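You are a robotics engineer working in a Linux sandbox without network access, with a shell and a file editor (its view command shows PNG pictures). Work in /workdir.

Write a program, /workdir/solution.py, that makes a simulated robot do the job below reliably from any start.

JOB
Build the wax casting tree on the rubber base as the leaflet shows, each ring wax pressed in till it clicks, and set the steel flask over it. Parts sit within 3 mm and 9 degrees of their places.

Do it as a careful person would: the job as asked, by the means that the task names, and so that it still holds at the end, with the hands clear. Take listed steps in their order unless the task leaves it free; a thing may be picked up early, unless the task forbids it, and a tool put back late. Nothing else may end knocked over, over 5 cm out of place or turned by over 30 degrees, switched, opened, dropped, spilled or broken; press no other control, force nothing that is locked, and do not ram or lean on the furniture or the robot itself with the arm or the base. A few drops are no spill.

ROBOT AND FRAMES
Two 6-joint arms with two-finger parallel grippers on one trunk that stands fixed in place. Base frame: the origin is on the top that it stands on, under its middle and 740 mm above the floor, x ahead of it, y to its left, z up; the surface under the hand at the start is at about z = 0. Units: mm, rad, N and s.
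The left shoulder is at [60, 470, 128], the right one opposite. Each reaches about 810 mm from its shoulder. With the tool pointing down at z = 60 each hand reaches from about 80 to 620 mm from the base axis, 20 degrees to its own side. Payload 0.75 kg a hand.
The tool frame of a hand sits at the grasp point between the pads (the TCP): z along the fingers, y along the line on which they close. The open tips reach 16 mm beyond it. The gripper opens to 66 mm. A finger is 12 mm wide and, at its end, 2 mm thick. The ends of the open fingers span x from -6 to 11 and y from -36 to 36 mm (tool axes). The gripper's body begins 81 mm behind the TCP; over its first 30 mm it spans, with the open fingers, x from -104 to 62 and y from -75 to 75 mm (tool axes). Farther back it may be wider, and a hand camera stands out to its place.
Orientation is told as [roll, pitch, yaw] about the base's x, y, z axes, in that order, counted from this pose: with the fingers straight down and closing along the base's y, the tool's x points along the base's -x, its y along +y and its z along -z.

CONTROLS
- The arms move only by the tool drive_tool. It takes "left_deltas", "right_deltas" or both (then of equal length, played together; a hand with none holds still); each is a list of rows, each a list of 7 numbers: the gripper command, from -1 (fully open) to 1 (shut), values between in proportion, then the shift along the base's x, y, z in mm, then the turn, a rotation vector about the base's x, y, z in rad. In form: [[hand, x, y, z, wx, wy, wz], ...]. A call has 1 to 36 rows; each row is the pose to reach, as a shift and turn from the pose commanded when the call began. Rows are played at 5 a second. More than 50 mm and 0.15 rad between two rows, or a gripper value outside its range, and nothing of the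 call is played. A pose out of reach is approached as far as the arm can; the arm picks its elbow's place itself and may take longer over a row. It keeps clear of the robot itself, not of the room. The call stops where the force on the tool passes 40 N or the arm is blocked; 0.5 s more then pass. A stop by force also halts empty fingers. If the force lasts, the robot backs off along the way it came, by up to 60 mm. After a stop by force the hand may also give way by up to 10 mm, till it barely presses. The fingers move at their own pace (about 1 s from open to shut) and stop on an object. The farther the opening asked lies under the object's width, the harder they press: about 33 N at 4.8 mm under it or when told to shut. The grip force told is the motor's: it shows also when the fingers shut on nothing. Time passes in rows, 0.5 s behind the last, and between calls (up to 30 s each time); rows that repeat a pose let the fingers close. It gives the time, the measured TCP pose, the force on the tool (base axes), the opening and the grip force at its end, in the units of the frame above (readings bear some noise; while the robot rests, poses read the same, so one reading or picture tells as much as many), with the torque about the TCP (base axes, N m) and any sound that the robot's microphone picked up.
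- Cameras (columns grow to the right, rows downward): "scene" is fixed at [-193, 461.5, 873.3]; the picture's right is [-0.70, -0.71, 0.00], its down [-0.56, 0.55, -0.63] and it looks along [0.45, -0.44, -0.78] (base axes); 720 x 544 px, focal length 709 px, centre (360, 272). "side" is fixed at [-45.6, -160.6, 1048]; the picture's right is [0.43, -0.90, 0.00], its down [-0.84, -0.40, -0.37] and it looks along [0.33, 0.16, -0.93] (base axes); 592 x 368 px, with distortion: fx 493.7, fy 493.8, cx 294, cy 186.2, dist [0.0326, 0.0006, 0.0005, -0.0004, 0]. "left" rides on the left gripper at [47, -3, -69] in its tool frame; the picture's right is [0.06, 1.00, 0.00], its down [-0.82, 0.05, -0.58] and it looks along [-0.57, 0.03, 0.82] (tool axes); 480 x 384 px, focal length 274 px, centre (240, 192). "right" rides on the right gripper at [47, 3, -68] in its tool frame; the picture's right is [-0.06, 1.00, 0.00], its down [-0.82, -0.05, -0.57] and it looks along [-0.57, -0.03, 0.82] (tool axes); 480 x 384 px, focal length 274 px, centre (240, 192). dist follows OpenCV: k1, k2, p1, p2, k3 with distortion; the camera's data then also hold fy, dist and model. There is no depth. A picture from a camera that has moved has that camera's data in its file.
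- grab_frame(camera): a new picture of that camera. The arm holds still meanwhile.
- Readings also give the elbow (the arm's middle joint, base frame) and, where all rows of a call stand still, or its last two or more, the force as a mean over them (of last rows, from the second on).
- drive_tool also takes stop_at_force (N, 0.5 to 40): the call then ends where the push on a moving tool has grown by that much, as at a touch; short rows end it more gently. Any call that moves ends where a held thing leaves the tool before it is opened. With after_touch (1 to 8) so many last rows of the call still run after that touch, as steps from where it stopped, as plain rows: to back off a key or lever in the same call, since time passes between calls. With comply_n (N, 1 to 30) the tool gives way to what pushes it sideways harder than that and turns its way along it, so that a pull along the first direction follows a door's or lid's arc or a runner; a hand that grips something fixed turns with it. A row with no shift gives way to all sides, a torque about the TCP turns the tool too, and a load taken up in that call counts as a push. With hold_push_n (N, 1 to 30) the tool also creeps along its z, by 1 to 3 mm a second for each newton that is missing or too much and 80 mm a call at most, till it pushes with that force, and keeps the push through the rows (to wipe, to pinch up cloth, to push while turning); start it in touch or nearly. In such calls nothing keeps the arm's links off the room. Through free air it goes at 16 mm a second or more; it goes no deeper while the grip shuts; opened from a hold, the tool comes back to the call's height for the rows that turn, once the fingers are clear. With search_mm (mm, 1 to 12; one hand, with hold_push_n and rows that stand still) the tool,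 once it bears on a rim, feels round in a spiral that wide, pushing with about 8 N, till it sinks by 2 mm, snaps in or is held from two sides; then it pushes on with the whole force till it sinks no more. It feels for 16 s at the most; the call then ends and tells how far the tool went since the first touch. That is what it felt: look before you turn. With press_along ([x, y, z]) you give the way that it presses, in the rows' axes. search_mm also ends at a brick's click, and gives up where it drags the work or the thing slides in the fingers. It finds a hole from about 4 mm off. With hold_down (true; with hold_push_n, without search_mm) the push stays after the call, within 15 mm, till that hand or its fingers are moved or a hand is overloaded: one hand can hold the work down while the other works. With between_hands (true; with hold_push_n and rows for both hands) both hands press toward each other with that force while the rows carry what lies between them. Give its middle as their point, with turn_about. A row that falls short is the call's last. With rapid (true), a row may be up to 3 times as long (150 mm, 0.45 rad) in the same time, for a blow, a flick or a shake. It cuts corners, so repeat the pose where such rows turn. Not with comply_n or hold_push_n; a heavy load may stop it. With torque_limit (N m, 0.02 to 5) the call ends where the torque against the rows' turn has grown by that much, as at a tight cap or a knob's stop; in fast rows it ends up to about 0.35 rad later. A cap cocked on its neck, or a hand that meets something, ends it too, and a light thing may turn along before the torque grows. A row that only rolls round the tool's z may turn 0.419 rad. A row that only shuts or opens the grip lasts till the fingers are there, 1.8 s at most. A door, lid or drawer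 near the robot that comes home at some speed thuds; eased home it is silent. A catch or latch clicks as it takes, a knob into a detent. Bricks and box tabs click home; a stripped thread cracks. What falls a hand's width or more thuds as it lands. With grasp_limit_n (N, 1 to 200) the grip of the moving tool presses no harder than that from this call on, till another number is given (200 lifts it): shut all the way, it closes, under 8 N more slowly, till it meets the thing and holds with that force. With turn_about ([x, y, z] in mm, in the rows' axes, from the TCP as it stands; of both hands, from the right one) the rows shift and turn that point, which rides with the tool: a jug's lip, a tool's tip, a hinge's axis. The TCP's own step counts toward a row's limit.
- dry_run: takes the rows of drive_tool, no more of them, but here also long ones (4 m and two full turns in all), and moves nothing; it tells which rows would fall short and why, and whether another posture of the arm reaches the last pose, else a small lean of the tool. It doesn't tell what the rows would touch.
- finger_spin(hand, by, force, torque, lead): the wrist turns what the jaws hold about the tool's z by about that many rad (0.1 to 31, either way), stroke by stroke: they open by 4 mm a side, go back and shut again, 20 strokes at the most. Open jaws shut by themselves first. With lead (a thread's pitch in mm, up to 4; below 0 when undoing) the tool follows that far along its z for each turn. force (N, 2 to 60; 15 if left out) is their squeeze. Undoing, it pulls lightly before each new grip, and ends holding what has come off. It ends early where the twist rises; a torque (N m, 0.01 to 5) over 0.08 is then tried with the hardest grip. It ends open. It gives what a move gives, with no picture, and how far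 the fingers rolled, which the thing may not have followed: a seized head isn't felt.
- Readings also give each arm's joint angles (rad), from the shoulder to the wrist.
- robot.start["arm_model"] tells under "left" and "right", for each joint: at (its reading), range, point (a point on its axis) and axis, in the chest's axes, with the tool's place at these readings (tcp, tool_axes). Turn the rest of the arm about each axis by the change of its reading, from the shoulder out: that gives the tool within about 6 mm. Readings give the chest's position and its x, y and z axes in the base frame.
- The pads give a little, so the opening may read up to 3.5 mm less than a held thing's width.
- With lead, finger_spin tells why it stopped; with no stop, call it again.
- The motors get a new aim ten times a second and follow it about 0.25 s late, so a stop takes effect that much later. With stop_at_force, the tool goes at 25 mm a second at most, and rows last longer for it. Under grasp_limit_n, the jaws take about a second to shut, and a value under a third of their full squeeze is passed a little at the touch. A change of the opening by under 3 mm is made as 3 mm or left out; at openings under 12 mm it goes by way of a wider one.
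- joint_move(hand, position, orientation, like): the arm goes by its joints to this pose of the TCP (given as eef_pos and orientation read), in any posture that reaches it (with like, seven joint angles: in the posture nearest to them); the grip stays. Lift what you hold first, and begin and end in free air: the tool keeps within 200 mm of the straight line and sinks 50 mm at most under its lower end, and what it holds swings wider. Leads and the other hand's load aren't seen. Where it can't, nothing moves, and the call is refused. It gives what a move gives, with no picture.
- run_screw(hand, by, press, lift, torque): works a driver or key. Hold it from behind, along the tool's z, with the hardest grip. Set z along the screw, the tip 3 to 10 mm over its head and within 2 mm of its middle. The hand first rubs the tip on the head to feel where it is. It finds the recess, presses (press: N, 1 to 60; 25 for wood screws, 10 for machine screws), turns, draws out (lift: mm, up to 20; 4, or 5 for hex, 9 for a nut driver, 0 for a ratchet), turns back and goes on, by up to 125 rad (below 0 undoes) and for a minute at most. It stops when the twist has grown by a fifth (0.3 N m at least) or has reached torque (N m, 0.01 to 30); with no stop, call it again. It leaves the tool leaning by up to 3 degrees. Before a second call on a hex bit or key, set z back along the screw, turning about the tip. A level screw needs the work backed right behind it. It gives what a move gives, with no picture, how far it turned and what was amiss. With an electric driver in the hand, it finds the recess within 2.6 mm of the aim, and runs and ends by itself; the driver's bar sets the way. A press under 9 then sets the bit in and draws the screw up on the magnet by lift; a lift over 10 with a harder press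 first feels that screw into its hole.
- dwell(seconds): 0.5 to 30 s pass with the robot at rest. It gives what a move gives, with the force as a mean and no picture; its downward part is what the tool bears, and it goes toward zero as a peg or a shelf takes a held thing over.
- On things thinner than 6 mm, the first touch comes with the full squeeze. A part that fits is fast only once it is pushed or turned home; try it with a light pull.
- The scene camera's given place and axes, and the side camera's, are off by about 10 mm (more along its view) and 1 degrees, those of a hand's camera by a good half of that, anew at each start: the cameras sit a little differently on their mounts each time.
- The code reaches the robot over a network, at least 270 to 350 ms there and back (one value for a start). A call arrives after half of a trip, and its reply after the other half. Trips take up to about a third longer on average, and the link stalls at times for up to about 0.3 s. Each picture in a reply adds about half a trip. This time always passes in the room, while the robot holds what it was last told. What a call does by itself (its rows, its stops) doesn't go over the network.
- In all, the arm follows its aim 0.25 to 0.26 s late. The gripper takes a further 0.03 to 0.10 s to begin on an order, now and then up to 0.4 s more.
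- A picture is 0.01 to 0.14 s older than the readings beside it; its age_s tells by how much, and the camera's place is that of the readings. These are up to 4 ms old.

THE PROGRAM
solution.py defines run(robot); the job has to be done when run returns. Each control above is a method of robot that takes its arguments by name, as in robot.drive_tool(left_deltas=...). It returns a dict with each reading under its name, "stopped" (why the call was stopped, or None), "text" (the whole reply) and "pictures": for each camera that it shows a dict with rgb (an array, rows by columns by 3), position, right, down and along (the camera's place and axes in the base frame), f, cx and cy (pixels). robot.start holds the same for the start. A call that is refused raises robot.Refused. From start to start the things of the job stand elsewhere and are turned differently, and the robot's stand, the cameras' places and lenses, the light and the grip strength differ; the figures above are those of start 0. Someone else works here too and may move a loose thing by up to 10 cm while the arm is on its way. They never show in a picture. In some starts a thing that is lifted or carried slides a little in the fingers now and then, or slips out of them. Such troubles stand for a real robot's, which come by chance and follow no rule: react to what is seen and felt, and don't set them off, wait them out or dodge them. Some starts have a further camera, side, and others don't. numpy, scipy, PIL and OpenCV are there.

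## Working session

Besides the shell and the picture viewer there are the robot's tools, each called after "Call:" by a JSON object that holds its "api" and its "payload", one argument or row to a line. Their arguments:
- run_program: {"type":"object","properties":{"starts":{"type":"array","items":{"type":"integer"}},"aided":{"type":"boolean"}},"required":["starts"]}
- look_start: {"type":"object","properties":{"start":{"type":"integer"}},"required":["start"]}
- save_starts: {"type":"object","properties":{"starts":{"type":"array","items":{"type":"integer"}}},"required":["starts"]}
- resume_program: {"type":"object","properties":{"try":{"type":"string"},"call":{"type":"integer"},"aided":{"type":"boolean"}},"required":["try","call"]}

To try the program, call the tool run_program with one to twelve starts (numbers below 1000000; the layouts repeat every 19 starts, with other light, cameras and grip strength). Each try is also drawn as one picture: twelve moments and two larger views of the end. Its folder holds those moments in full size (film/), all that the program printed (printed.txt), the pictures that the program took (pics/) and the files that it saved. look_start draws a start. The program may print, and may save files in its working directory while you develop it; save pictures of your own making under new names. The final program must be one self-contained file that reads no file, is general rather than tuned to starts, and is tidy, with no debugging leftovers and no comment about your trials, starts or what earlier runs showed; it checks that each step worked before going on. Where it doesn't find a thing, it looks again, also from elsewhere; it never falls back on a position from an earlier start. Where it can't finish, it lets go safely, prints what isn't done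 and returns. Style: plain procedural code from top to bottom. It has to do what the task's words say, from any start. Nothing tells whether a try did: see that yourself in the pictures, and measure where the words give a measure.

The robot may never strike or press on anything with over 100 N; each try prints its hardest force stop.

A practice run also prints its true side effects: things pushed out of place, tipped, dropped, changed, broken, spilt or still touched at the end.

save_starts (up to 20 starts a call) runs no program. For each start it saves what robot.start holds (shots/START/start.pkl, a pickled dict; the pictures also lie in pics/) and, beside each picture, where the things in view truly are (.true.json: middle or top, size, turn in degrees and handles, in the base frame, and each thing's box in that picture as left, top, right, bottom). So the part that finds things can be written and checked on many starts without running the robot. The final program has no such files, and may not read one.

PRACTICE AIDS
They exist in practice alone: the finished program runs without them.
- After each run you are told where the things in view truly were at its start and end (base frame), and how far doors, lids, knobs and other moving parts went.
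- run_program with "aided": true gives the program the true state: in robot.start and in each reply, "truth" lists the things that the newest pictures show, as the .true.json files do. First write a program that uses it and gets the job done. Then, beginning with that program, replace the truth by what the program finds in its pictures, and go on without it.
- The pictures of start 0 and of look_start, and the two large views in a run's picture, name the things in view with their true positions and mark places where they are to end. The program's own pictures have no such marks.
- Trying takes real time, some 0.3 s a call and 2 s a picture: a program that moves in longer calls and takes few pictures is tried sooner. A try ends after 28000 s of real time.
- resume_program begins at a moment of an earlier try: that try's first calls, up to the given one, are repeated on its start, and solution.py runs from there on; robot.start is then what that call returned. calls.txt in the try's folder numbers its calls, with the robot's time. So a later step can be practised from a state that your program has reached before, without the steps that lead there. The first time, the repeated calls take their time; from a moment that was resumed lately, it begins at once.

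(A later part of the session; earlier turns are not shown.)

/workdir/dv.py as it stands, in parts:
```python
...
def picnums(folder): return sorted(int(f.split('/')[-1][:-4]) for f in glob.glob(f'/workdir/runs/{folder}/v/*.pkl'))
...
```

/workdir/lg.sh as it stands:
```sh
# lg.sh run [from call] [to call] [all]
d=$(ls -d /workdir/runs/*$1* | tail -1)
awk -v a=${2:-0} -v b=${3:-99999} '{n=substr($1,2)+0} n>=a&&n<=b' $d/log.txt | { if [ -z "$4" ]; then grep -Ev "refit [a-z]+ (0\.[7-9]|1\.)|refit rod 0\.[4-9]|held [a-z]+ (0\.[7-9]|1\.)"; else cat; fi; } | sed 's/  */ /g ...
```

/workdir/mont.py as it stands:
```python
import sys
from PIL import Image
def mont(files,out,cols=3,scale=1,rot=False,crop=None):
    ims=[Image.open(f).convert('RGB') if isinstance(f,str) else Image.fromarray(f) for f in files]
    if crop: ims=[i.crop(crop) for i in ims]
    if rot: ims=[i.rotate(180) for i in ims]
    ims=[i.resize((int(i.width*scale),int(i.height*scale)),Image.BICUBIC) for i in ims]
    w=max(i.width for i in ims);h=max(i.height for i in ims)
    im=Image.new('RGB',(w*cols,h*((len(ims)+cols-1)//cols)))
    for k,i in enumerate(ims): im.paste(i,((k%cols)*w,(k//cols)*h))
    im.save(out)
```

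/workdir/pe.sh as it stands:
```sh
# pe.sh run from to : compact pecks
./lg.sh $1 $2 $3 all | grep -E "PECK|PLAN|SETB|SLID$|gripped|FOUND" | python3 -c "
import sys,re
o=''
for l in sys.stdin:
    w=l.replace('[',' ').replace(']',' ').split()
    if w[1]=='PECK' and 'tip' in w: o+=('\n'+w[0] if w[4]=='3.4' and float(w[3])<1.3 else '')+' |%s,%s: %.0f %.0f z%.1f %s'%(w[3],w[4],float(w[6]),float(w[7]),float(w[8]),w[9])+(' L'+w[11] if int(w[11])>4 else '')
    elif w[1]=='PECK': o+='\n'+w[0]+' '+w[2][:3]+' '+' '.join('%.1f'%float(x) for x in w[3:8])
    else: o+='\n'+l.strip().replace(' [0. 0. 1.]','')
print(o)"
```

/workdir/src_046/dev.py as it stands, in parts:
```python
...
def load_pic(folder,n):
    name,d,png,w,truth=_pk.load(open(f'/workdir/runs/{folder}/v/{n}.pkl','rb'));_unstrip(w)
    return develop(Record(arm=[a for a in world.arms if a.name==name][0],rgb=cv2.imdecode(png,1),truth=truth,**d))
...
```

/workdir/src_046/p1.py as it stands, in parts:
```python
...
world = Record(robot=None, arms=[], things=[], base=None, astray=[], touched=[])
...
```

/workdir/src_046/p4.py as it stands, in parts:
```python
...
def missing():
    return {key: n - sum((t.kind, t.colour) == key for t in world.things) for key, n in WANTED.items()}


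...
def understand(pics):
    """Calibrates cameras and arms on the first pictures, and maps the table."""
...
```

Call:
{"api": "run_program", "payload": {
  "starts": [106,107,108,109,110,111,112,113,114,115,116,117]
}}

```text
start 106: the program ran to its end; ended at 1473 s after 758 calls; force stops 0; side effects: none; picture: runs/046_start106/film.png
truly, at the start (base frame, mm): rubber sprue base middle [307.0, 3.0, 11.0], turned -108.0 degrees; red sprue rod middle [260.0, 120.0, 42.0], turned -90.0 degrees; orange wax runner middle [350.0, 119.0, 6.0], turned 89.0 degrees; red wax spacer middle [314.0, -196.0, 17.0], turned 164.0 degrees; yellow wax runner middle [240.0, 248.0, 6.0], turned -25.0 degrees; steel casting flask middle [73.0, -257.0, 60.0], turned 34.0 degrees; blue ring wax middle [170.0, 310.0, 25.0], turned 0.0 degrees; blue ring wax middle [170.0, 270.0, 25.0], turned 0.0 degrees; blue ring wax middle [170.0, 230.0, 25.0], turned 0.0 degrees; blue ring wax middle [170.0, 190.0, 25.0], turned 0.0 degrees; green ring wax middle [260.0, -269.0, 4.0], turned -165.0 degrees; green ring wax middle [209.0, -261.0, 4.0], turned 151.0 degrees; green ring wax middle [122.0, 27.0, 4.0], turned 128.0 degrees; green ring wax middle [204.0, 7.0, 4.0], turned 64.0 degrees; purple ring wax middle [187.0, -391.0, 5.0], turned -63.0 degrees; casting leaflet middle [511.0, -56.0, 133.0], turned -87.0 degrees
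truly, at the end (base frame, mm): rubber sprue base middle [307.0, 3.0, 11.0], turned -107.0 degrees; red sprue rod middle [307.0, 3.0, 44.0], turned -17.0 degrees; orange wax runner middle [307.0, 4.0, 28.0], turned -107.0 degrees; red wax spacer middle [308.0, 4.0, 51.0], turned -150.0 degrees; yellow wax runner middle [307.0, 3.0, 74.0], turned -17.0 degrees; steel casting flask middle [307.0, 3.0, 66.0], turned -24.0 degrees; blue ring wax middle [281.0, 12.0, 43.0], turned -106.0 degrees; blue ring wax middle [316.0, 30.0, 43.0], turned 76.0 degrees; blue ring wax middle [299.0, -23.0, 43.0], turned 69.0 degrees; blue ring wax middle [334.0, -5.0, 43.0], turned -107.0 degrees; green ring wax middle [299.0, -23.0, 89.0], turned 75.0 degrees; green ring wax middle [281.0, 11.0, 89.0], turned 72.0 degrees; green ring wax middle [334.0, -4.0, 89.0], turned 74.0 degrees; green ring wax middle [315.0, 30.0, 89.0], turned 74.0 degrees; purple ring wax middle [307.0, 3.0, 93.0], turned -106.0 degrees
Setback: a purple ring did not click.
Setback: the right arm did not get there: stopped in row 8 (right hand): the held thing left the tool; the commanded pose is now the measured one.
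The tree stands in its flask.

start 107: the program did not end by itself; ended at 74 s after 46 calls; force stops 0; side effects: none; picture: runs/046_start107/film.png
truly, at the start (base frame, mm): rubber sprue base middle [316.0, -34.0, 11.0], turned 159.0 degrees; red sprue rod middle [360.0, 120.0, 42.0], turned -90.0 degrees; orange wax runner middle [202.0, 185.0, 6.0], turned -84.0 degrees; red wax spacer middle [209.0, -114.0, 17.0], turned -157.0 degrees; yellow wax runner middle [444.0, 362.0, 6.0], turned 11.0 degrees; steel casting flask middle [382.0, -316.0, 60.0], turned -3.0 degrees; blue ring wax middle [270.0, 310.0, 25.0], turned 0.0 degrees; blue ring wax middle [270.0, 270.0, 25.0], turned 0.0 degrees; blue ring wax middle [270.0, 230.0, 25.0], turned 0.0 degrees; blue ring wax middle [270.0, 190.0, 25.0], turned 0.0 degrees; green ring wax middle [373.0, -140.0, 4.0], turned -7.0 degrees; green ring wax middle [325.0, 70.0, 4.0], turned 57.0 degrees; green ring wax middle [309.0, -412.0, 4.0], turned -65.0 degrees; green ring wax middle [165.0, -238.0, 4.0], turned 99.0 degrees; purple ring wax middle [237.0, -419.0, 5.0], turned -44.0 degrees; casting leaflet middle [537.0, 38.0, 133.0], turned -89.0 degrees
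truly, at the end (base frame, mm): rubber sprue base middle [316.0, -34.0, 11.0], turned 159.0 degrees; red sprue rod middle [360.0, 120.0, 42.0], turned -90.0 degrees; orange wax runner middle [202.0, 185.0, 6.0], turned -84.0 degrees; red wax spacer middle [209.0, -114.0, 17.0], turned -157.0 degrees; yellow wax runner middle [444.0, 362.0, 6.0], turned 11.0 degrees; steel casting flask middle [382.0, -316.0, 60.0], turned -3.0 degrees; blue ring wax middle [270.0, 310.0, 25.0], turned 0.0 degrees; blue ring wax middle [270.0, 270.0, 25.0], turned 0.0 degrees; blue ring wax middle [270.0, 230.0, 25.0], turned 0.0 degrees; blue ring wax middle [270.0, 190.0, 25.0], turned 0.0 degrees; green ring wax middle [373.0, -140.0, 4.0], turned -7.0 degrees; green ring wax middle [325.0, 70.0, 4.0], turned 57.0 degrees; green ring wax middle [309.0, -412.0, 4.0], turned -65.0 degrees; green ring wax middle [165.0, -238.0, 4.0], turned 99.0 degrees; purple ring wax middle [237.0, -419.0, 5.0], turned -44.0 degrees

start 108: the program ran to its end; ended at 1426 s after 696 calls; force stops 0; side effects: none; picture: runs/046_start108/film.png
truly, at the start (base frame, mm): rubber sprue base middle [242.0, 31.0, 11.0], turned -56.0 degrees; red sprue rod middle [360.0, 120.0, 42.0], turned -90.0 degrees; orange wax runner middle [384.0, -35.0, 6.0], turned -78.0 degrees; red wax spacer middle [300.0, -205.0, 17.0], turned -32.0 degrees; yellow wax runner middle [309.0, 419.0, 6.0], turned 75.0 degrees; steel casting flask middle [223.0, -437.0, 60.0], turned 34.0 degrees; blue ring wax middle [270.0, 310.0, 25.0], turned 0.0 degrees; blue ring wax middle [270.0, 270.0, 25.0], turned 0.0 degrees; blue ring wax middle [270.0, 230.0, 25.0], turned 0.0 degrees; blue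 ring wax middle [270.0, 190.0, 25.0], turned 0.0 degrees; green ring wax middle [354.0, -223.0, 4.0], turned -59.0 degrees; green ring wax middle [133.0, -82.0, 4.0], turned -122.0 degrees; green ring wax middle [460.0, -226.0, 4.0], turned 109.0 degrees; green ring wax middle [441.0, -142.0, 4.0], turned -22.0 degrees; purple ring wax middle [217.0, -228.0, 5.0], turned -28.0 degrees; casting leaflet middle [605.0, -30.0, 133.0], turned -89.0 degrees
truly, at the end (base frame, mm): rubber sprue base middle [243.0, 32.0, 11.0], turned -56.0 degrees; red sprue rod middle [243.0, 32.0, 44.0], turned -56.0 degrees; orange wax runner middle [243.0, 32.0, 28.0], turned -56.0 degrees; red wax spacer middle [243.0, 32.0, 51.0], turned -171.0 degrees; yellow wax runner middle [242.0, 32.0, 74.0], turned 34.0 degrees; steel casting flask middle [243.0, 33.0, 66.0], turned -84.0 degrees; blue ring wax middle [227.0, 55.0, 43.0], turned 36.0 degrees; blue ring wax middle [258.0, 10.0, 43.0], turned -149.0 degrees; blue ring wax middle [220.0, 17.0, 43.0], turned 35.0 degrees; blue ring wax middle [265.0, 48.0, 43.0], turned -144.0 degrees; green ring wax middle [220.0, 17.0, 89.0], turned -146.0 degrees; green ring wax middle [265.0, 48.0, 89.0], turned -146.0 degrees; green ring wax middle [258.0, 10.0, 89.0], turned -147.0 degrees; green ring wax middle [227.0, 55.0, 89.0], turned -147.0 degrees; purple ring wax middle [243.0, 32.0, 93.0], turned 33.0 degrees
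The tree stands in its flask.

start 109: the program ran to its end; ended at 1701 s after 862 calls; force stops 0; side effects: none; picture: runs/046_start109/film.png
truly, at the start (base frame, mm): rubber sprue base middle [339.0, -172.0, 11.0], turned -32.0 degrees; red sprue rod middle [360.0, 120.0, 42.0], turned -90.0 degrees; orange wax runner middle [416.0, 253.0, 6.0], turned 62.0 degrees; red wax spacer middle [199.0, -89.0, 17.0], turned -25.0 degrees; yellow wax runner middle [305.0, 451.0, 6.0], turned 140.0 degrees; steel casting flask middle [408.0, -383.0, 60.0], turned -165.0 degrees; blue ring wax middle [270.0, 310.0, 25.0], turned 0.0 degrees; blue ring wax middle [270.0, 270.0, 25.0], turned 0.0 degrees; blue ring wax middle [270.0, 230.0, 25.0], turned 0.0 degrees; blue ring wax middle [270.0, 190.0, 25.0], turned 0.0 degrees; green ring wax middle [183.0, -367.0, 4.0], turned -101.0 degrees; green ring wax middle [91.0, -21.0, 4.0], turned -172.0 degrees; green ring wax middle [274.0, -27.0, 4.0], turned 114.0 degrees; green ring wax middle [168.0, -261.0, 4.0], turned 111.0 degrees; purple ring wax middle [438.0, 70.0, 5.0], turned 133.0 degrees; casting leaflet middle [601.0, 21.0, 133.0], turned -94.0 degrees
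truly, at the end (base frame, mm): rubber sprue base middle [340.0, -170.0, 11.0], turned -32.0 degrees; red sprue rod middle [340.0, -170.0, 44.0], turned 148.0 degrees; orange wax runner middle [340.0, -170.0, 28.0], turned -122.0 degrees; red wax spacer middle [340.0, -170.0, 51.0], turned -21.0 degrees; yellow wax runner middle [341.0, -170.0, 74.0], turned -122.0 degrees; steel casting flask middle [340.0, -170.0, 66.0], turned -139.0 degrees; blue ring wax middle [355.0, -147.0, 43.0], turned 57.0 degrees; blue ring wax middle [317.0, -155.0, 43.0], turned 58.0 degrees; blue ring wax middle [326.0, -193.0, 43.0], turned -122.0 degrees; blue ring wax middle [364.0, -184.0, 43.0], turned 58.0 degrees; green ring wax middle [317.0, -155.0, 89.0], turned 58.0 degrees; green ring wax middle [355.0, -146.0, 89.0], turned -122.0 degrees; green ring wax middle [326.0, -193.0, 89.0], turned 55.0 degrees; green ring wax middle [364.0, -184.0, 89.0], turned 56.0 degrees; purple ring wax middle [340.0, -170.0, 93.0], turned 58.0 degrees
Setback: the right arm did not get there: stopped in row 12 (right hand): the held thing left the tool; the commanded pose is now the measured one.
The tree stands in its flask.

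start 110: the program ran to its end; ended at 1384 s after 719 calls; force stops 0; side effects: none; picture: runs/046_start110/film.png
truly, at the start (base frame, mm): rubber sprue base middle [322.0, -74.0, 11.0], turned 94.0 degrees; red sprue rod middle [360.0, 120.0, 42.0], turned -90.0 degrees; orange wax runner middle [113.0, 195.0, 6.0], turned 62.0 degrees; red wax spacer middle [221.0, -425.0, 17.0], turned -93.0 degrees; yellow wax runner middle [177.0, -13.0, 6.0], turned 32.0 degrees; steel casting flask middle [185.0, -309.0, 60.0], turned 106.0 degrees; blue ring wax middle [270.0, 310.0, 25.0], turned 0.0 degrees; blue ring wax middle [270.0, 270.0, 25.0], turned 0.0 degrees; blue ring wax middle [270.0, 230.0, 25.0], turned 0.0 degrees; blue ring wax middle [270.0, 190.0, 25.0], turned 0.0 degrees; green ring wax middle [327.0, -293.0, 4.0], turned 28.0 degrees; green ring wax middle [330.0, -191.0, 4.0], turned 120.0 degrees; green ring wax middle [135.0, -127.0, 4.0], turned -63.0 degrees; green ring wax middle [454.0, -274.0, 4.0], turned 129.0 degrees; purple ring wax middle [449.0, -21.0, 5.0], turned 123.0 degrees; casting leaflet middle [612.0, -2.0, 133.0], turned -94.0 degrees
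truly, at the end (base frame, mm): rubber sprue base middle [326.0, -76.0, 11.0], turned 95.0 degrees; red sprue rod middle [326.0, -76.0, 44.0], turned -175.0 degrees; orange wax runner middle [326.0, -76.0, 28.0], turned -85.0 degrees; red wax spacer middle [326.0, -76.0, 51.0], turned 95.0 degrees; yellow wax runner middle [326.0, -76.0, 74.0], turned 95.0 degrees; steel casting flask middle [326.0, -76.0, 66.0], turned -41.0 degrees; blue ring wax middle [299.0, -79.0, 43.0], turned 96.0 degrees; blue ring wax middle [328.0, -104.0, 43.0], turned 95.0 degrees; blue ring wax middle [324.0, -49.0, 43.0], turned -86.0 degrees; blue ring wax middle [353.0, -74.0, 43.0], turned -84.0 degrees; green ring wax middle [329.0, -104.0, 89.0], turned 93.0 degrees; green ring wax middle [299.0, -79.0, 89.0], turned 96.0 degrees; green ring wax middle [354.0, -74.0, 89.0], turned 96.0 degrees; green ring wax middle [324.0, -49.0, 89.0], turned 95.0 degrees; purple ring wax middle [326.0, -76.0, 93.0], turned -86.0 degrees
The tree stands in its flask.

start 111: the program ran to its end; ended at 1540 s after 733 calls; force stops 0; side effects: none; picture: runs/046_start111/film.png
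truly, at the start (base frame, mm): rubber sprue base middle [385.0, -159.0, 11.0], turned -10.0 degrees; red sprue rod middle [360.0, 120.0, 42.0], turned -90.0 degrees; orange wax runner middle [104.0, 284.0, 6.0], turned 112.0 degrees; red wax spacer middle [152.0, -1.0, 17.0], turned -1.0 degrees; yellow wax runner middle [420.0, 301.0, 6.0], turned -158.0 degrees; steel casting flask middle [387.0, -401.0, 60.0], turned -75.0 degrees; blue ring wax middle [270.0, 310.0, 25.0], turned 0.0 degrees; blue ring wax middle [270.0, 270.0, 25.0], turned 0.0 degrees; blue ring wax middle [270.0, 230.0, 25.0], turned 0.0 degrees; blue ring wax middle [270.0, 190.0, 25.0], turned 0.0 degrees; green ring wax middle [416.0, 50.0, 4.0], turned -59.0 degrees; green ring wax middle [295.0, -59.0, 4.0], turned 45.0 degrees; green ring wax middle [182.0, -359.0, 4.0], turned -126.0 degrees; green ring wax middle [363.0, -301.0, 4.0], turned 111.0 degrees; purple ring wax middle [236.0, 107.0, 5.0], turned 130.0 degrees; casting leaflet middle [590.0, -50.0, 133.0], turned -89.0 degrees
truly, at the end (base frame, mm): rubber sprue base middle [387.0, -152.0, 11.0], turned -10.0 degrees; red sprue rod middle [388.0, -151.0, 44.0], turned 170.0 degrees; orange wax runner middle [387.0, -151.0, 28.0], turned -10.0 degrees; red wax spacer middle [388.0, -151.0, 51.0], turned 84.0 degrees; yellow wax runner middle [388.0, -151.0, 74.0], turned 169.0 degrees; steel casting flask middle [387.0, -401.0, 60.0], turned -75.0 degrees; blue ring wax middle [392.0, -124.0, 43.0], turned 82.0 degrees; blue ring wax middle [360.0, -147.0, 43.0], turned 82.0 degrees; blue ring wax middle [383.0, -178.0, 43.0], turned -100.0 degrees; blue ring wax middle [414.0, -156.0, 43.0], turned -99.0 degrees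; green ring wax middle [415.0, -156.0, 89.0], turned 81.0 degrees; green ring wax middle [383.0, -178.0, 89.0], turned 76.0 degrees; green ring wax middle [361.0, -146.0, 89.0], turned 80.0 degrees; green ring wax middle [394.0, -124.0, 89.0], turned 79.0 degrees; purple ring wax middle [388.0, -189.0, 18.0], turned -120.0 degrees
Setback: the purple ring does not show where it was.
Setback: neither arm can bring the purple ring to its place.
Setback: neither arm can bring the purple ring to its place.
Setback: neither arm can bring the purple ring to its place.
Setback: neither arm can bring the purple ring to its place.
Setback: neither arm can bring the purple ring to its place.
Setback: neither arm can bring the purple ring to its place.
Setback: neither arm can bring the purple ring to its place.
Not done; still to be seated: 1 steel flask, 1 purple ring.

start 112: the program ran to its end; ended at 1327 s after 617 calls; force stops 0; side effects: none; picture: runs/046_start112/film.png
truly, at the start (base frame, mm): rubber sprue base middle [66.0, -144.0, 11.0], turned -153.0 degrees; red sprue rod middle [360.0, 120.0, 42.0], turned -90.0 degrees; orange wax runner middle [157.0, 329.0, 6.0], turned -10.0 degrees; red wax spacer middle [363.0, 19.0, 17.0], turned 176.0 degrees; yellow wax runner middle [301.0, 426.0, 6.0], turned 112.0 degrees; steel casting flask middle [388.0, -256.0, 60.0], turned 39.0 degrees; blue ring wax middle [270.0, 310.0, 25.0], turned 0.0 degrees; blue ring wax middle [270.0, 270.0, 25.0], turned 0.0 degrees; blue ring wax middle [270.0, 230.0, 25.0], turned 0.0 degrees; blue ring wax middle [270.0, 190.0, 25.0], turned 0.0 degrees; green ring wax middle [300.0, 7.0, 4.0], turned 155.0 degrees; green ring wax middle [300.0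, 91.0, 4.0], turned 134.0 degrees; green ring wax middle [208.0, -242.0, 4.0], turned -90.0 degrees; green ring wax middle [431.0, -105.0, 4.0], turned 148.0 degrees; purple ring wax middle [341.0, -358.0, 5.0], turned -89.0 degrees; casting leaflet middle [614.0, -46.0, 133.0], turned -90.0 degrees
truly, at the end (base frame, mm): rubber sprue base middle [68.0, -142.0, 11.0], turned -154.0 degrees; red sprue rod middle [68.0, -142.0, 44.0], turned 26.0 degrees; orange wax runner middle [68.0, -142.0, 28.0], turned 116.0 degrees; red wax spacer middle [68.0, -142.0, 51.0], turned -1.0 degrees; yellow wax runner middle [69.0, -141.0, 74.0], turned -155.0 degrees; steel casting flask middle [388.0, -256.0, 60.0], turned 39.0 degrees; blue ring wax middle [93.0, -130.0, 43.0], turned -63.0 degrees; blue ring wax middle [43.0, -154.0, 43.0], turned 116.0 degrees; blue ring wax middle [56.0, -117.0, 43.0], turned -62.0 degrees; blue ring wax middle [80.0, -167.0, 43.0], turned -64.0 degrees; green ring wax middle [80.0, -166.0, 89.0], turned 117.0 degrees; green ring wax middle [57.0, -117.0, 89.0], turned 117.0 degrees; green ring wax middle [93.0, -130.0, 89.0], turned 113.0 degrees; green ring wax middle [44.0, -153.0, 89.0], turned 115.0 degrees; purple ring wax middle [341.0, -358.0, 5.0], turned -89.0 degrees
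Setback: neither arm can bring the purple ring to its place.
Setback: neither arm can bring the purple ring to its place.
Setback: neither arm can bring the purple ring to its place.
Setback: neither arm can bring the purple ring to its place.
Setback: neither arm can bring the purple ring to its place.
Setback: neither arm can bring the purple ring to its place.
Setback: neither arm can bring the purple ring to its place.
Setback: neither arm can bring the purple ring to its place.
Not done; still to be seated: 1 steel flask, 1 purple ring.

start 113: the program ran to its end; ended at 725 s after 345 calls; force stops 0; side effects: none; picture: runs/046_start113/film.png
truly, at the start (base frame, mm): rubber sprue base middle [21.0, -134.0, 11.0], turned -29.0 degrees; red sprue rod middle [310.0, 120.0, 42.0], turned -90.0 degrees; orange wax runner middle [160.0, -54.0, 6.0], turned 166.0 degrees; red wax spacer middle [382.0, 15.0, 17.0], turned -76.0 degrees; yellow wax runner middle [136.0, 149.0, 6.0], turned -147.0 degrees; steel casting flask middle [349.0, -103.0, 60.0], turned -60.0 degrees; blue ring wax middle [220.0, 310.0, 25.0], turned 0.0 degrees; blue ring wax middle [220.0, 270.0, 25.0], turned 0.0 degrees; blue ring wax middle [220.0, 230.0, 25.0], turned 0.0 degrees; blue ring wax middle [220.0, 190.0, 25.0], turned 0.0 degrees; green ring wax middle [313.0, 28.0, 4.0], turned 56.0 degrees; green ring wax middle [129.0, -201.0, 4.0], turned -21.0 degrees; green ring wax middle [339.0, -280.0, 4.0], turned 157.0 degrees; green ring wax middle [301.0, -378.0, 4.0], turned -123.0 degrees; purple ring wax middle [187.0, -369.0, 5.0], turned -53.0 degrees; casting leaflet middle [536.0, 1.0, 133.0], turned -89.0 degrees
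truly, at the end (base frame, mm): rubber sprue base middle [22.0, -134.0, 11.0], turned -29.0 degrees; red sprue rod middle [22.0, -135.0, 44.0], turned -29.0 degrees; orange wax runner middle [22.0, -135.0, 28.0], turned -120.0 degrees; red wax spacer middle [382.0, 15.0, 17.0], turned -76.0 degrees; yellow wax runner middle [136.0, 149.0, 6.0], turned -147.0 degrees; steel casting flask middle [349.0, -103.0, 60.0], turned -60.0 degrees; blue ring wax middle [8.0, -159.0, 43.0], turned 60.0 degrees; blue ring wax middle [46.0, -149.0, 44.0], turned 56.0 degrees; blue ring wax middle [36.0, -111.0, 43.0], turned 60.0 degrees; blue ring wax middle [-2.0, -122.0, 44.0], turned 112.0 degrees; green ring wax middle [313.0, 28.0, 4.0], turned 56.0 degrees; green ring wax middle [129.0, -201.0, 4.0], turned -21.0 degrees; green ring wax middle [339.0, -280.0, 4.0], turned 157.0 degrees; green ring wax middle [301.0, -378.0, 4.0], turned -123.0 degrees; purple ring wax middle [187.0, -369.0, 5.0], turned -53.0 degrees
Setback: the fingers did not get around the blue ring.
Setback: neither arm can straighten the blue ring.
Setback: neither arm can straighten the blue ring.
Setback: neither arm can straighten the blue ring.
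Setback: neither arm can straighten the blue ring.
Setback: neither arm can straighten the blue ring.
Setback: neither arm can straighten the blue ring.
Setback: neither arm can straighten the blue ring.
Setback: neither arm can straighten the blue ring.
Not done; still to be seated: 1 steel flask, 1 red spacer, 1 yellow runner, 2 blue ring, 4 green ring, 1 purple ring.

start 114: the program ran to its end; ended at 1313 s after 664 calls; force stops 0; side effects: none; picture: runs/046_start114/film.png
truly, at the start (base frame, mm): rubber sprue base middle [222.0, 23.0, 11.0], turned -16.0 degrees; red sprue rod middle [360.0, 120.0, 42.0], turned -90.0 degrees; orange wax runner middle [99.0, 190.0, 6.0], turned 65.0 degrees; red wax spacer middle [406.0, -145.0, 17.0], turned 177.0 degrees; yellow wax runner middle [442.0, 409.0, 6.0], turned -158.0 degrees; steel casting flask middle [372.0, -364.0, 60.0], turned -162.0 degrees; blue ring wax middle [270.0, 310.0, 25.0], turned 0.0 degrees; blue ring wax middle [270.0, 270.0, 25.0], turned 0.0 degrees; blue ring wax middle [270.0, 230.0, 25.0], turned 0.0 degrees; blue ring wax middle [270.0, 190.0, 25.0], turned 0.0 degrees; green ring wax middle [247.0, -87.0, 4.0], turned 140.0 degrees; green ring wax middle [416.0, -50.0, 4.0], turned -109.0 degrees; green ring wax middle [116.0, -90.0, 4.0], turned 36.0 degrees; green ring wax middle [407.0, 3.0, 4.0], turned -64.0 degrees; purple ring wax middle [311.0, -220.0, 5.0], turned -68.0 degrees; casting leaflet middle [586.0, 73.0, 133.0], turned -84.0 degrees
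truly, at the end (base frame, mm): rubber sprue base middle [222.0, 23.0, 11.0], turned -16.0 degrees; red sprue rod middle [222.0, 23.0, 44.0], turned 73.0 degrees; orange wax runner middle [222.0, 23.0, 28.0], turned 163.0 degrees; red wax spacer middle [222.0, 22.0, 51.0], turned -130.0 degrees; yellow wax runner middle [221.0, 23.0, 74.0], turned 163.0 degrees; steel casting flask middle [221.0, 23.0, 66.0], turned -86.0 degrees; blue ring wax middle [229.0, 49.0, 43.0], turned -15.0 degrees; blue ring wax middle [248.0, 15.0, 43.0], turned 165.0 degrees; blue ring wax middle [195.0, 31.0, 43.0], turned -15.0 degrees; blue ring wax middle [214.0, -4.0, 43.0], turned -17.0 degrees; green ring wax middle [230.0, 49.0, 89.0], turned -17.0 degrees; green ring wax middle [213.0, -4.0, 89.0], turned -18.0 degrees; green ring wax middle [195.0, 31.0, 89.0], turned -20.0 degrees; green ring wax middle [248.0, 14.0, 89.0], turned -19.0 degrees; purple ring wax middle [222.0, 23.0, 93.0], turned 166.0 degrees
The tree stands in its flask.

start 115: the program ran to its end; ended at 1424 s after 711 calls; force stops 0; side effects: none; picture: runs/046_start115/film.png
truly, at the start (base frame, mm): rubber sprue base middle [285.0, 15.0, 11.0], turned -95.0 degrees; red sprue rod middle [360.0, 120.0, 42.0], turned -90.0 degrees; orange wax runner middle [260.0, 408.0, 6.0], turned 14.0 degrees; red wax spacer middle [183.0, 42.0, 17.0], turned -92.0 degrees; yellow wax runner middle [598.0, 228.0, 6.0], turned 128.0 degrees; steel casting flask middle [117.0, -216.0, 60.0], turned 131.0 degrees; blue ring wax middle [270.0, 310.0, 25.0], turned 0.0 degrees; blue ring wax middle [270.0, 270.0, 25.0], turned 0.0 degrees; blue ring wax middle [270.0, 230.0, 25.0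], turned 0.0 degrees; blue ring wax middle [270.0, 190.0, 25.0], turned 0.0 degrees; green ring wax middle [406.0, 12.0, 4.0], turned 106.0 degrees; green ring wax middle [230.0, -401.0, 4.0], turned -96.0 degrees; green ring wax middle [408.0, -117.0, 4.0], turned 166.0 degrees; green ring wax middle [365.0, -229.0, 4.0], turned 179.0 degrees; purple ring wax middle [255.0, 106.0, 5.0], turned 88.0 degrees; casting leaflet middle [564.0, -54.0, 133.0], turned -86.0 degrees
truly, at the end (base frame, mm): rubber sprue base middle [286.0, 14.0, 11.0], turned -95.0 degrees; red sprue rod middle [287.0, 14.0, 44.0], turned -95.0 degrees; orange wax runner middle [287.0, 14.0, 28.0], turned 85.0 degrees; red wax spacer middle [287.0, 14.0, 51.0], turned -166.0 degrees; yellow wax runner middle [287.0, 13.0, 74.0], turned 85.0 degrees; steel casting flask middle [286.0, 14.0, 66.0], turned -24.0 degrees; blue ring wax middle [284.0, -13.0, 43.0], turned 85.0 degrees; blue ring wax middle [259.0, 16.0, 43.0], turned 87.0 degrees; blue ring wax middle [289.0, 41.0, 43.0], turned -94.0 degrees; blue ring wax middle [314.0, 12.0, 43.0], turned -95.0 degrees; green ring wax middle [259.0, 16.0, 89.0], turned 86.0 degrees; green ring wax middle [289.0, 41.0, 89.0], turned 87.0 degrees; green ring wax middle [284.0, -14.0, 89.0], turned 85.0 degrees; green ring wax middle [314.0, 11.0, 89.0], turned 86.0 degrees; purple ring wax middle [287.0, 14.0, 93.0], turned -94.0 degrees
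The tree stands in its flask.

start 116: the program ran to its end; ended at 1324 s after 669 calls; force stops 0; side effects: none; picture: runs/046_start116/film.png
truly, at the start (base frame, mm): rubber sprue base middle [139.0, 230.0, 11.0], turned -101.0 degrees; red sprue rod middle [360.0, 120.0, 42.0], turned -90.0 degrees; orange wax runner middle [340.0, 267.0, 6.0], turned 170.0 degrees; red wax spacer middle [250.0, -32.0, 17.0], turned 50.0 degrees; yellow wax runner middle [206.0, 422.0, 6.0], turned -91.0 degrees; steel casting flask middle [336.0, -221.0, 60.0], turned 132.0 degrees; blue ring wax middle [270.0, 310.0, 25.0], turned 0.0 degrees; blue ring wax middle [270.0, 270.0, 25.0], turned 0.0 degrees; blue ring wax middle [270.0, 230.0, 25.0], turned 0.0 degrees; blue ring wax middle [270.0, 190.0, 25.0], turned 0.0 degrees; green ring wax middle [387.0, -6.0, 4.0], turned 82.0 degrees; green ring wax middle [97.0, -303.0, 4.0], turned -49.0 degrees; green ring wax middle [471.0, -28.0, 4.0], turned -91.0 degrees; green ring wax middle [310.0, -57.0, 4.0], turned 121.0 degrees; purple ring wax middle [426.0, -95.0, 5.0], turned 55.0 degrees; casting leaflet middle [614.0, -69.0, 133.0], turned -92.0 degrees
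truly, at the end (base frame, mm): rubber sprue base middle [138.0, 229.0, 11.0], turned -101.0 degrees; red sprue rod middle [138.0, 229.0, 44.0], turned 78.0 degrees; orange wax runner middle [138.0, 229.0, 28.0], turned 167.0 degrees; red wax spacer middle [139.0, 229.0, 51.0], turned 156.0 degrees; yellow wax runner middle [139.0, 229.0, 74.0], turned -12.0 degrees; steel casting flask middle [138.0, 230.0, 66.0], turned -57.0 degrees; blue ring wax middle [165.0, 223.0, 43.0], turned -101.0 degrees; blue ring wax middle [144.0, 256.0, 43.0], turned -101.0 degrees; blue ring wax middle [132.0, 202.0, 43.0], turned -100.0 degrees; blue ring wax middle [111.0, 235.0, 43.0], turned 81.0 degrees; green ring wax middle [133.0, 202.0, 89.0], turned -102.0 degrees; green ring wax middle [165.0, 223.0, 89.0], turned -103.0 degrees; green ring wax middle [112.0, 235.0, 89.0], turned 78.0 degrees; green ring wax middle [144.0, 256.0, 89.0], turned -102.0 degrees; purple ring wax middle [138.0, 229.0, 93.0], turned 79.0 degrees
Setback: a green ring did not click.
The tree stands in its flask.

start 117: the program ran to its end; ended at 736 s after 332 calls; force stops 0; side effects: none; picture: runs/046_start117/film.png
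truly, at the start (base frame, mm): rubber sprue base middle [146.0, -80.0, 11.0], turned -63.0 degrees; red sprue rod middle [260.0, 120.0, 42.0], turned -90.0 degrees; orange wax runner middle [342.0, 50.0, 6.0], turned -161.0 degrees; red wax spacer middle [323.0, -212.0, 17.0], turned -67.0 degrees; yellow wax runner middle [422.0, 361.0, 6.0], turned -139.0 degrees; steel casting flask middle [300.0, -59.0, 60.0], turned -95.0 degrees; blue ring wax middle [170.0, 310.0, 25.0], turned 0.0 degrees; blue ring wax middle [170.0, 270.0, 25.0], turned 0.0 degrees; blue ring wax middle [170.0, 230.0, 25.0], turned 0.0 degrees; blue ring wax middle [170.0, 190.0, 25.0], turned 0.0 degrees; green ring wax middle [241.0, -253.0, 4.0], turned -43.0 degrees; green ring wax middle [-16.0, -95.0, 4.0], turned -108.0 degrees; green ring wax middle [279.0, -200.0, 4.0], turned -153.0 degrees; green ring wax middle [-38.0, -303.0, 4.0], turned 38.0 degrees; purple ring wax middle [141.0, 62.0, 5.0], turned 35.0 degrees; casting leaflet middle [507.0, -49.0, 133.0], turned -93.0 degrees
truly, at the end (base frame, mm): rubber sprue base middle [146.0, -80.0, 11.0], turned -63.0 degrees; red sprue rod middle [146.0, -79.0, 44.0], turned 117.0 degrees; orange wax runner middle [146.0, -79.0, 28.0], turned -154.0 degrees; red wax spacer middle [323.0, -212.0, 17.0], turned -67.0 degrees; yellow wax runner middle [422.0, 361.0, 6.0], turned -139.0 degrees; steel casting flask middle [356.0, -127.0, 60.0], turned -94.0 degrees; blue ring wax middle [158.0, -104.0, 43.0], turned -154.0 degrees; blue ring wax middle [121.0, -91.0, 43.0], turned -156.0 degrees; blue ring wax middle [171.0, -67.0, 43.0], turned 27.0 degrees; blue ring wax middle [134.0, -54.0, 43.0], turned 29.0 degrees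; green ring wax middle [241.0, -253.0, 4.0], turned -43.0 degrees; green ring wax middle [-16.0, -95.0, 4.0], turned -108.0 degrees; green ring wax middle [279.0, -200.0, 4.0], turned -153.0 degrees; green ring wax middle [-38.0, -303.0, 4.0], turned 38.0 degrees; purple ring wax middle [141.0, 62.0, 5.0], turned 35.0 degrees
Setback: the fingers did not get around the red spacer.
Setback: the fingers did not get around the red spacer.
Setback: the fingers did not get around the red spacer.
Setback: the fingers did not get around the red spacer.
Setback: the fingers did not get around the red spacer.
Setback: the fingers did not get around the red spacer.
Setback: the fingers did not get around the red spacer.
Setback: the fingers did not get around the red spacer.
Not done; still to be seated: 1 steel flask, 1 red spacer, 1 yellow runner, 4 green ring, 1 purple ring.
```

```bash
cd /workdir; ls runs/046_start107; cat runs/046_start107/printed.txt | tail; tail -5 runs/046_start107/log.txt; tail -3 runs/046_start107/calls.txt; dmesg 2>/dev/null | tail -5; free -m
```

```text
calls.txt
film
film.png
log.txt
pics
printed.txt
replies.txt
solution.py
v
44 71.0 s drive_tool
45 71.3 s grab_frame
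46 73.4 s drive_tool
               total        used        free      shared  buff/cache   available
Mem:            3984         394        2961          13         884        3590
Swap:              0           0           0
```

```bash
cd /workdir && cat src/p4.py
```

```text
# ---------------------------------------------------------------- survey

# Views of the table: bearing from the shoulder toward the table's middle, distance from
# the shoulder, height, and the hand's swivel, backward lean and sideways lean.
VIEWS = [(.2, 350, 250, 0, .15, 0), (.6, 400, 240, -.6, .3, -.15), (1., 430, 225, 0, .15, 0),
         (1.15, 440, 200, -1.2, .35, -.2), (1.3, 390, 230, .5, .3, .1), (1.75, 250, 240, 0, .45, 0),
         (1.2, 260, 240, -.5, .3, .25), (.8, 330, 200, 1., .4, .2), (.6, 230, 240, 0, .3, 0),
         (.1, 240, 240, .4, .5, -.2)]
PARKED = (.05, 280, 240, 0, 0, 0)
WANTED = {('base', 'black'): 1, ('flask', 'steel'): 1, ('rod', 'red'): 1, ('spacer', 'red'): 1,
          ('runner', 'orange'): 1, ('runner', 'yellow'): 1,
          ('blue', 'blue'): 4, ('green', 'green'): 4, ('purple', 'purple'): 1}


def view_pose(arm, bearing, distance, height, swivel, back, sideways):
    way = -arm.side
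    return (on_table(*arm.shoulder[:2], way * bearing) @ shift(distance, 0, height) @ turn(z=way * swivel)
            @ turn(way * sideways, back) @ DOWN)


def fit_fingers(pic, camera):
    """How well the fingers' outline fits, and the camera's pose on the hand that follows from it."""
    bare = Record(**{**vars(pic), 'opening': 1e3, 'T': pic.hand @ camera})
    pair = [new_thing(kind, 'black', T) for kind, (_, T, _) in zip(('finger', 'thumb'), fingers(pic))]
    result = fit(bare, pair, trust([8, 8, 8, .01, .01, .01]), 50, (25, 18, 12, 8, 5, 3, 2))
    return result.score, inv(result.T @ shift(y=-pic.opening / 2)) @ bare.T


def calibrate_camera(arm, pics):
    """Finds the camera's colour cast and its true place on the hand."""
    arm.cast = np.median([colour_cast(pic.rgb[:len(pic.rgb) // 2]) for pic in pics], 0)
    rough = [fit_fingers(develop(pic), arm.camera @ shift(z=depth))
             for pic, depth in zip(pics, np.linspace(-22, 22, len(pics)))]
    start = pose(arm.camera[:3, :3], max(rough, key=lambda r: r[0])[1][:3, 3])
    fine = sorted((fit_fingers(pic, start) for pic in pics), key=lambda r: -r[0])
    arm.camera = nudge(start, np.median([diff(camera, start) for _, camera in fine[:7]], 0))
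    for pic in pics:
        locate_camera(pic)


def sightings(pics, slack):
    seen = []
    for pic in pics:
        for colour in KINDS:
            for thing in detect(pic, colour, slack):
                thing.pic, thing.in_camera = pic, inv(pic.T) @ thing.T
                seen.append(thing)
    return seen


def group_sightings(seen, gate):
    """Lists of the sightings that show one and the same thing, the clearest first."""
    groups = []
    for thing in sorted(seen, key=lambda t: -t.merit):
        near = [(apart(g[0].T, thing.T), k) for k, g in enumerate(groups)
                if (g[0].kind, g[0].colour, g[0].rest) == (thing.kind, thing.colour, thing.rest)
                and not any(t.pic is thing.pic for t in g)]
        if near and min(near)[0] < gate:
            groups[min(near)[1]].append(thing)
        else:
            groups.append([thing])
    return sorted(groups, key=lambda g: -sum(t.merit - .6 for t in g))


def calibrate_arms(pics, groups):
    """Adjusts both arms' errors till all views agree on where things rest on the table."""
    sigma = np.r_[np.tile([.03] * 6 + [.004] * 4 + [1.2] * 3 + [.005] * 3, 2), [.002] * 6 * len(pics),
                  [100.] * 2 * len(groups)]
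    spots = [np.mean([t.T[:2, 3] for t in g], 0) for g in groups]
    x = np.r_[world.arms[0].errors, world.arms[1].errors, np.zeros(len(sigma) - 32)]
    for softness in (1e5, 1e4, 1e3, 100, 20, 10, 10):
        A, b = np.diag(sigma ** -2), -x / sigma ** 2
        for g, group in enumerate(groups):
            for thing in group:
                arm, lie = thing.pic.arm, RESTS[thing.kind][thing.rest][0]
                own = 16 * (arm is world.arms[1]) + np.arange(16)
                play = 32 + 6 * [p is thing.pic for p in pics].index(True) + np.arange(6)
                spot = 32 + 6 * len(pics) + 2 * g + np.arange(2)
                q = joints(arm, thing.pic.read)
                terms = error_terms(arm, q)
                hand = chain(arm, q + terms @ x[own[:10]] + x[play])[2] @ nudge(TIPS, x[own[10:]])
                T, R = hand @ arm.camera @ thing.in_camera, hand[:3, :3]
                miss = np.r_[T[:2, 3] - spots[g] - x[spot], T[2, 3] - lie[2, 3],
                             np.cross(UP, T[:3, :3] @ lie[2, :3])[:2]]
                by_joints = jacobian(arm, q, T[:3, 3])
                by_hand = np.block([[R, np.cross(R.T, T[:3, 3] - hand[:3, 3]).T], [0 * R, R]])
                J = np.c_[by_joints @ terms, by_hand, by_joints, -np.eye(6, 2)][:5]
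                sight = np.r_[T[:3, 3] - thing.pic.T[:3, 3], 0, 0] * .2 / thing.shape.radius
                spread = np.linalg.inv(thing.fit.info + trust([30, 30, 30, .3, .3, .3]))[:5, :5]
                W = np.linalg.inv(4 * spread + np.outer(sight, sight) + np.diag([.05, .05, .05, 1e-5, 1e-5]))
                W /= 1 + miss @ W @ miss / softness
                index = np.r_[own, play, spot]
                A[np.ix_(index, index)] += J.T @ W @ J
                b[index] -= J.T @ W @ miss
        x += np.linalg.solve(A, b)
    world.arms[0].errors, world.arms[1].errors = x[:16], x[16:32]
    for pic in pics:
        locate_camera(pic)


def settled(thing):
    """A thing's pose set flat on the table, the way that it rests."""
    lie = RESTS[thing.kind][thing.rest][0] if thing.rest else shift()
    spot = thing.T @ inv(lie)
    return on_table(*spot[:2, 3], yaw_of(spot)) @ lie


def holder_of(thing):
    """The rack or block in which a thing stands, if any."""
    for t in world.things:
        if thing.rest == 'racked' and t.colour == 'wood':
            if (abs(apply(inv(t.T), thing.T[:3, 3])) < t.shape.cloud.max(0))[:2].all():
                return t


def sweep(pics, points, tangents, spots):
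    """For each spot (x, y), how well an outline set down there lies on edges in all pictures."""
    total, count = np.zeros(len(spots)), np.zeros(len(spots))
    points = (points + np.c_[spots, np.zeros(len(spots))][:, None]).astype(np.float32)
    for pic in pics:
        shade = np.log(cv2.GaussianBlur(pic.luma, (0, 0), 1.2) + 20)
        slope = np.dstack([cv2.Sobel(shade, cv2.CV_32F, 1, 0), cv2.Sobel(shade, cv2.CV_32F, 0, 1)])
        doubled = (slope[..., 0] + 1j * slope[..., 1]) ** 2
        doubled = cv2.GaussianBlur((doubled / (abs(doubled) + .02)).view(np.float32).reshape(slope.shape), (0, 0), 1.5)
        clear = cv2.erode((render(pic, fingers(pic)) == 0).astype(np.uint8), np.ones((13, 13)))
        pixels = project(pic, points)
        way = project(pic, points + tangents) - pixels
        angle = 2 * np.arctan2(way[..., 1], way[..., 0])
        edge = sample(doubled, pixels)
        shown = in_view(pic, pixels) & (sample(clear, pixels, cv2.INTER_NEAREST) > 0)
        total -= ((edge[..., 0] * np.cos(angle) + edge[..., 1] * np.sin(angle)) * shown).sum(1)
        count += shown.sum(1)
    return total / (count + points.shape[1])


def find_leaflet(pics):
    s = np.linspace(0, 1, 12)[:, None]
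    lines = [([0, -210, 0], [0, 210, 0]), ([0, 0, 0], [0, 210, 0]),
             ([0, -210, 0], [100, 0, 198]), ([0, 210, 0], [100, 0, 198])]
    points = np.concatenate([a + s * np.array(d) for a, d in lines])
    tangents = np.concatenate([np.tile(d / norm(d), (len(s), 1)) for _, d in lines])
    spots, found = grid(330, 600, -200, 200, 5), []
    for yaw in np.arange(-.2, .21, .02):
        merit = sweep(pics, apply(turn(z=yaw), points), apply(turn(z=yaw), tangents), spots)
        found.append((merit.max(), *spots[merit.argmax()], yaw))
    return new_thing('leaflet', None, on_table(*max(found)[1:]))


def find_flask(pics, spots):
    """The flask's rim and the near half of its foot stand out as edges, though its colour does not."""
    points = np.r_[43 * circle(32) + 120 * UP, 45 * circle(16)]
    solid = np.concatenate([apply(t.T, t.shape.cloud) for t in world.things if t.colour is None])
    spots = spots[cKDTree(solid[:, :2]).query(spots)[0] > 35]
    merit = sweep(pics, points, np.cross(UP, np.r_[circle(32), circle(16)]), spots)
    return new_thing('flask', 'steel', on_table(*spots[merit.argmax()]), 'upright') if merit.max() > .2 else None


def find_holders(pics):
    """The wooden racks and the rod's block, from a map of where the pictures show wood."""
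    cells = np.dstack([*np.mgrid[0:600:2., -500:500:2.], np.full((300, 500), 16.)])
    votes, views = np.zeros((2, 300, 500))
    for pic in pics:
        pixels = project(pic, cells)
        shown = in_view(pic, pixels) & (sample(render(pic, fingers(pic)), pixels, cv2.INTER_NEAREST) == 0)
        shown = shown * (1 - sample(pic.masks['blue'] + pic.masks['red'], pixels))
        if any(t.kind == 'flask' for t in world.things):
            flask = [(t.shape, t.T, t.colour) for t in world.things if t.kind == 'flask']
            shown *= sample(render(pic, flask), pixels, cv2.INTER_NEAREST) == 0
        votes, views = votes + shown * sample(pic.masks['wood'], pixels), views + shown
    wood = cv2.morphologyEx((votes > .6 * views + .1).astype(np.uint8), cv2.MORPH_CLOSE, np.ones((15, 15)))
    wood = cv2.morphologyEx(wood, cv2.MORPH_OPEN, np.ones((7, 7)))
    found = []
    for contour in cv2.findContours(wood, cv2.RETR_EXTERNAL, cv2.CHAIN_APPROX_NONE)[0]:
        (x, y), (a, b), angle = cv2.minAreaRect(cells[contour[:, 0, 1], contour[:, 0, 0], :2].astype(np.float32))
        kind = 'rack' if 150 < max(a, b) < 245 else 'block' if 38 < max(a, b) < 70 else None
        if kind and 24 < min(a, b) < 55:
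            found.append(new_thing(kind, 'wood', on_table(x, y, np.radians(angle) + (a > b) * PI / 2)))
    return found


def missing():
    return {key: n - sum((t.kind, t.colour) == key for t in world.things) for key, n in WANTED.items()}


def adopt(groups):
    """Takes the best-seen things into the world, as far as such things are missing."""
    for group in groups:
        thing = group[0]
        if missing()[thing.kind, thing.colour] and not any(
                t.colour == thing.colour and apart(place(t), thing.T) < 14 for t in world.things):
            thing.T[:2, 3] = np.median([t.T[:2, 3] for t in group], 0)
            if holder_of(thing):
                thing.T[:3, :3] = holder_of(thing).T[:3, :3]
            world.things.append(new_thing(thing.kind, thing.colour, settled(thing), thing.rest))


def understand(pics):
    """Calibrates cameras and arms on the first pictures, and maps the table."""
    for arm in world.arms:
        calibrate_camera(arm, [pic for pic in pics if pic.arm is arm])
    seen = sightings(pics, 12)
    for gate, unsure in ((40, ('rod', 'blue')), (14, ('rod',))):
        groups = group_sightings([t for t in seen if t.kind not in unsure], gate)
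        calibrate_arms(pics, [g for g in groups if len(g) > 1])
        for thing in seen:
            thing.T = thing.pic.T @ thing.in_camera
    world.things = [find_leaflet(pics), new_thing('post', None, shift(x=-5))]
    world.things += [new_thing('pedestal', None, shift(*arm.shoulder[:2])) for arm in world.arms]
    world.things += filter(None, [find_flask(pics, grid(-40, 600, -520, 520, 5))])
    world.things += find_holders(pics)
    groups = group_sightings(sightings(pics, 2), 12)
    calibrate_arms(pics, [g for g in groups if len(g) > 1])
    adopt(groups)


def survey():
    """Both hands look the table over from above. What they miss is marked to be searched for."""
    for arm in world.arms:
        pin_aim(arm)
        move(arm, [joints_for(arm, view_pose(arm, *PARKED))])
    pics = []
    for arm in world.arms:
        for view in VIEWS:
            move(arm, [joints_for(arm, view_pose(arm, *view))] * 2)
            pics.append(look(arm))
        move(arm, [joints_for(arm, view_pose(arm, *PARKED))])
    understand(pics)
    middle = np.mean([t.T[:2, 3] for t in world.things], 0)
    world.astray = [new_thing(*key, on_table(*middle)) for key, count in missing().items() for _ in range(count)]
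    world.things += world.astray
    world.base = part('base', 'black')
    checkpoint('survey')
```

```bash
cd /workdir && cat > t43.py <<'E'
from dv import *
import dv,resource
f='046_start107'
pics=[load_pic(f,m) for m in picnums(f)]
for p in pics: p.arm=[a for a in world.arms if a.name==p.arm.name][0]
def rss(): return resource.getrusage(0).ru_maxrss//1024
print(rss())
for name in ('calibrate_camera','sightings','calibrate_arms','find_leaflet','find_flask','find_holders'):
    def w(*a,_f=getattr(dv,name),_n=name):
        t=time.time();r=_f(*a);print(_n,rss(),round(time.time()-t,1));return r
    setattr(dv,name,w)
understand(pics);print(missing())
E
./py t43.py; ./pe.sh 046_start111 640 760 | head -30
```

```text
280
calibrate_camera 296 0.9
calibrate_camera 303 0.9
sightings 304 4.1
calibrate_arms 304 0.2
calibrate_arms 304 0.2
find_leaflet 331 15.5
find_flask 461 2.7
find_holders 461 0.3
sightings 461 5.4
calibrate_arms 461 0.3
{('base', 'black'): 0, ('flask', 'steel'): 0, ('rod', 'red'): 0, ('spacer', 'red'): 0, ('runner', 'orange'): 0, ('runner', 'yellow'): 0, ('blue', 'blue'): 0, ('green', 'green'): 0, ('purple', 'purple'): 0}

#649 |0.3,3.4: -0 0 z-2.9 t2 |0.3,5.4: 0 -1 z-6.5 t0
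#684 PLAN purple left 21 None [386.3 -148.56 94.93] 21.3 [-0. -0.81 -0.58]
#694 gripped purple 21.7 6.0 [0.78 2.16 -1.05 -0.13 0.15 0.52]
#713 pur 0.8 -0.7 -4.2 0.5 1.7
#716 SETBACK the purple ring does not show where it was
#732 FOUND purple None False [389.76 -184.4 14.85] [0.91 0.2 -0.36]
#732 SETBACK neither arm can bring the purple ring to its place
#732 SETBACK neither arm can bring the purple ring to its place
#732 SETBACK neither arm can bring the purple ring to its place
#732 SETBACK neither arm can bring the purple ring to its place
#732 SETBACK neither arm can bring the purple ring to its place
#732 SETBACK neither arm can bring the purple ring to its place
#732 SETBACK neither arm can bring the purple ring to its place
```

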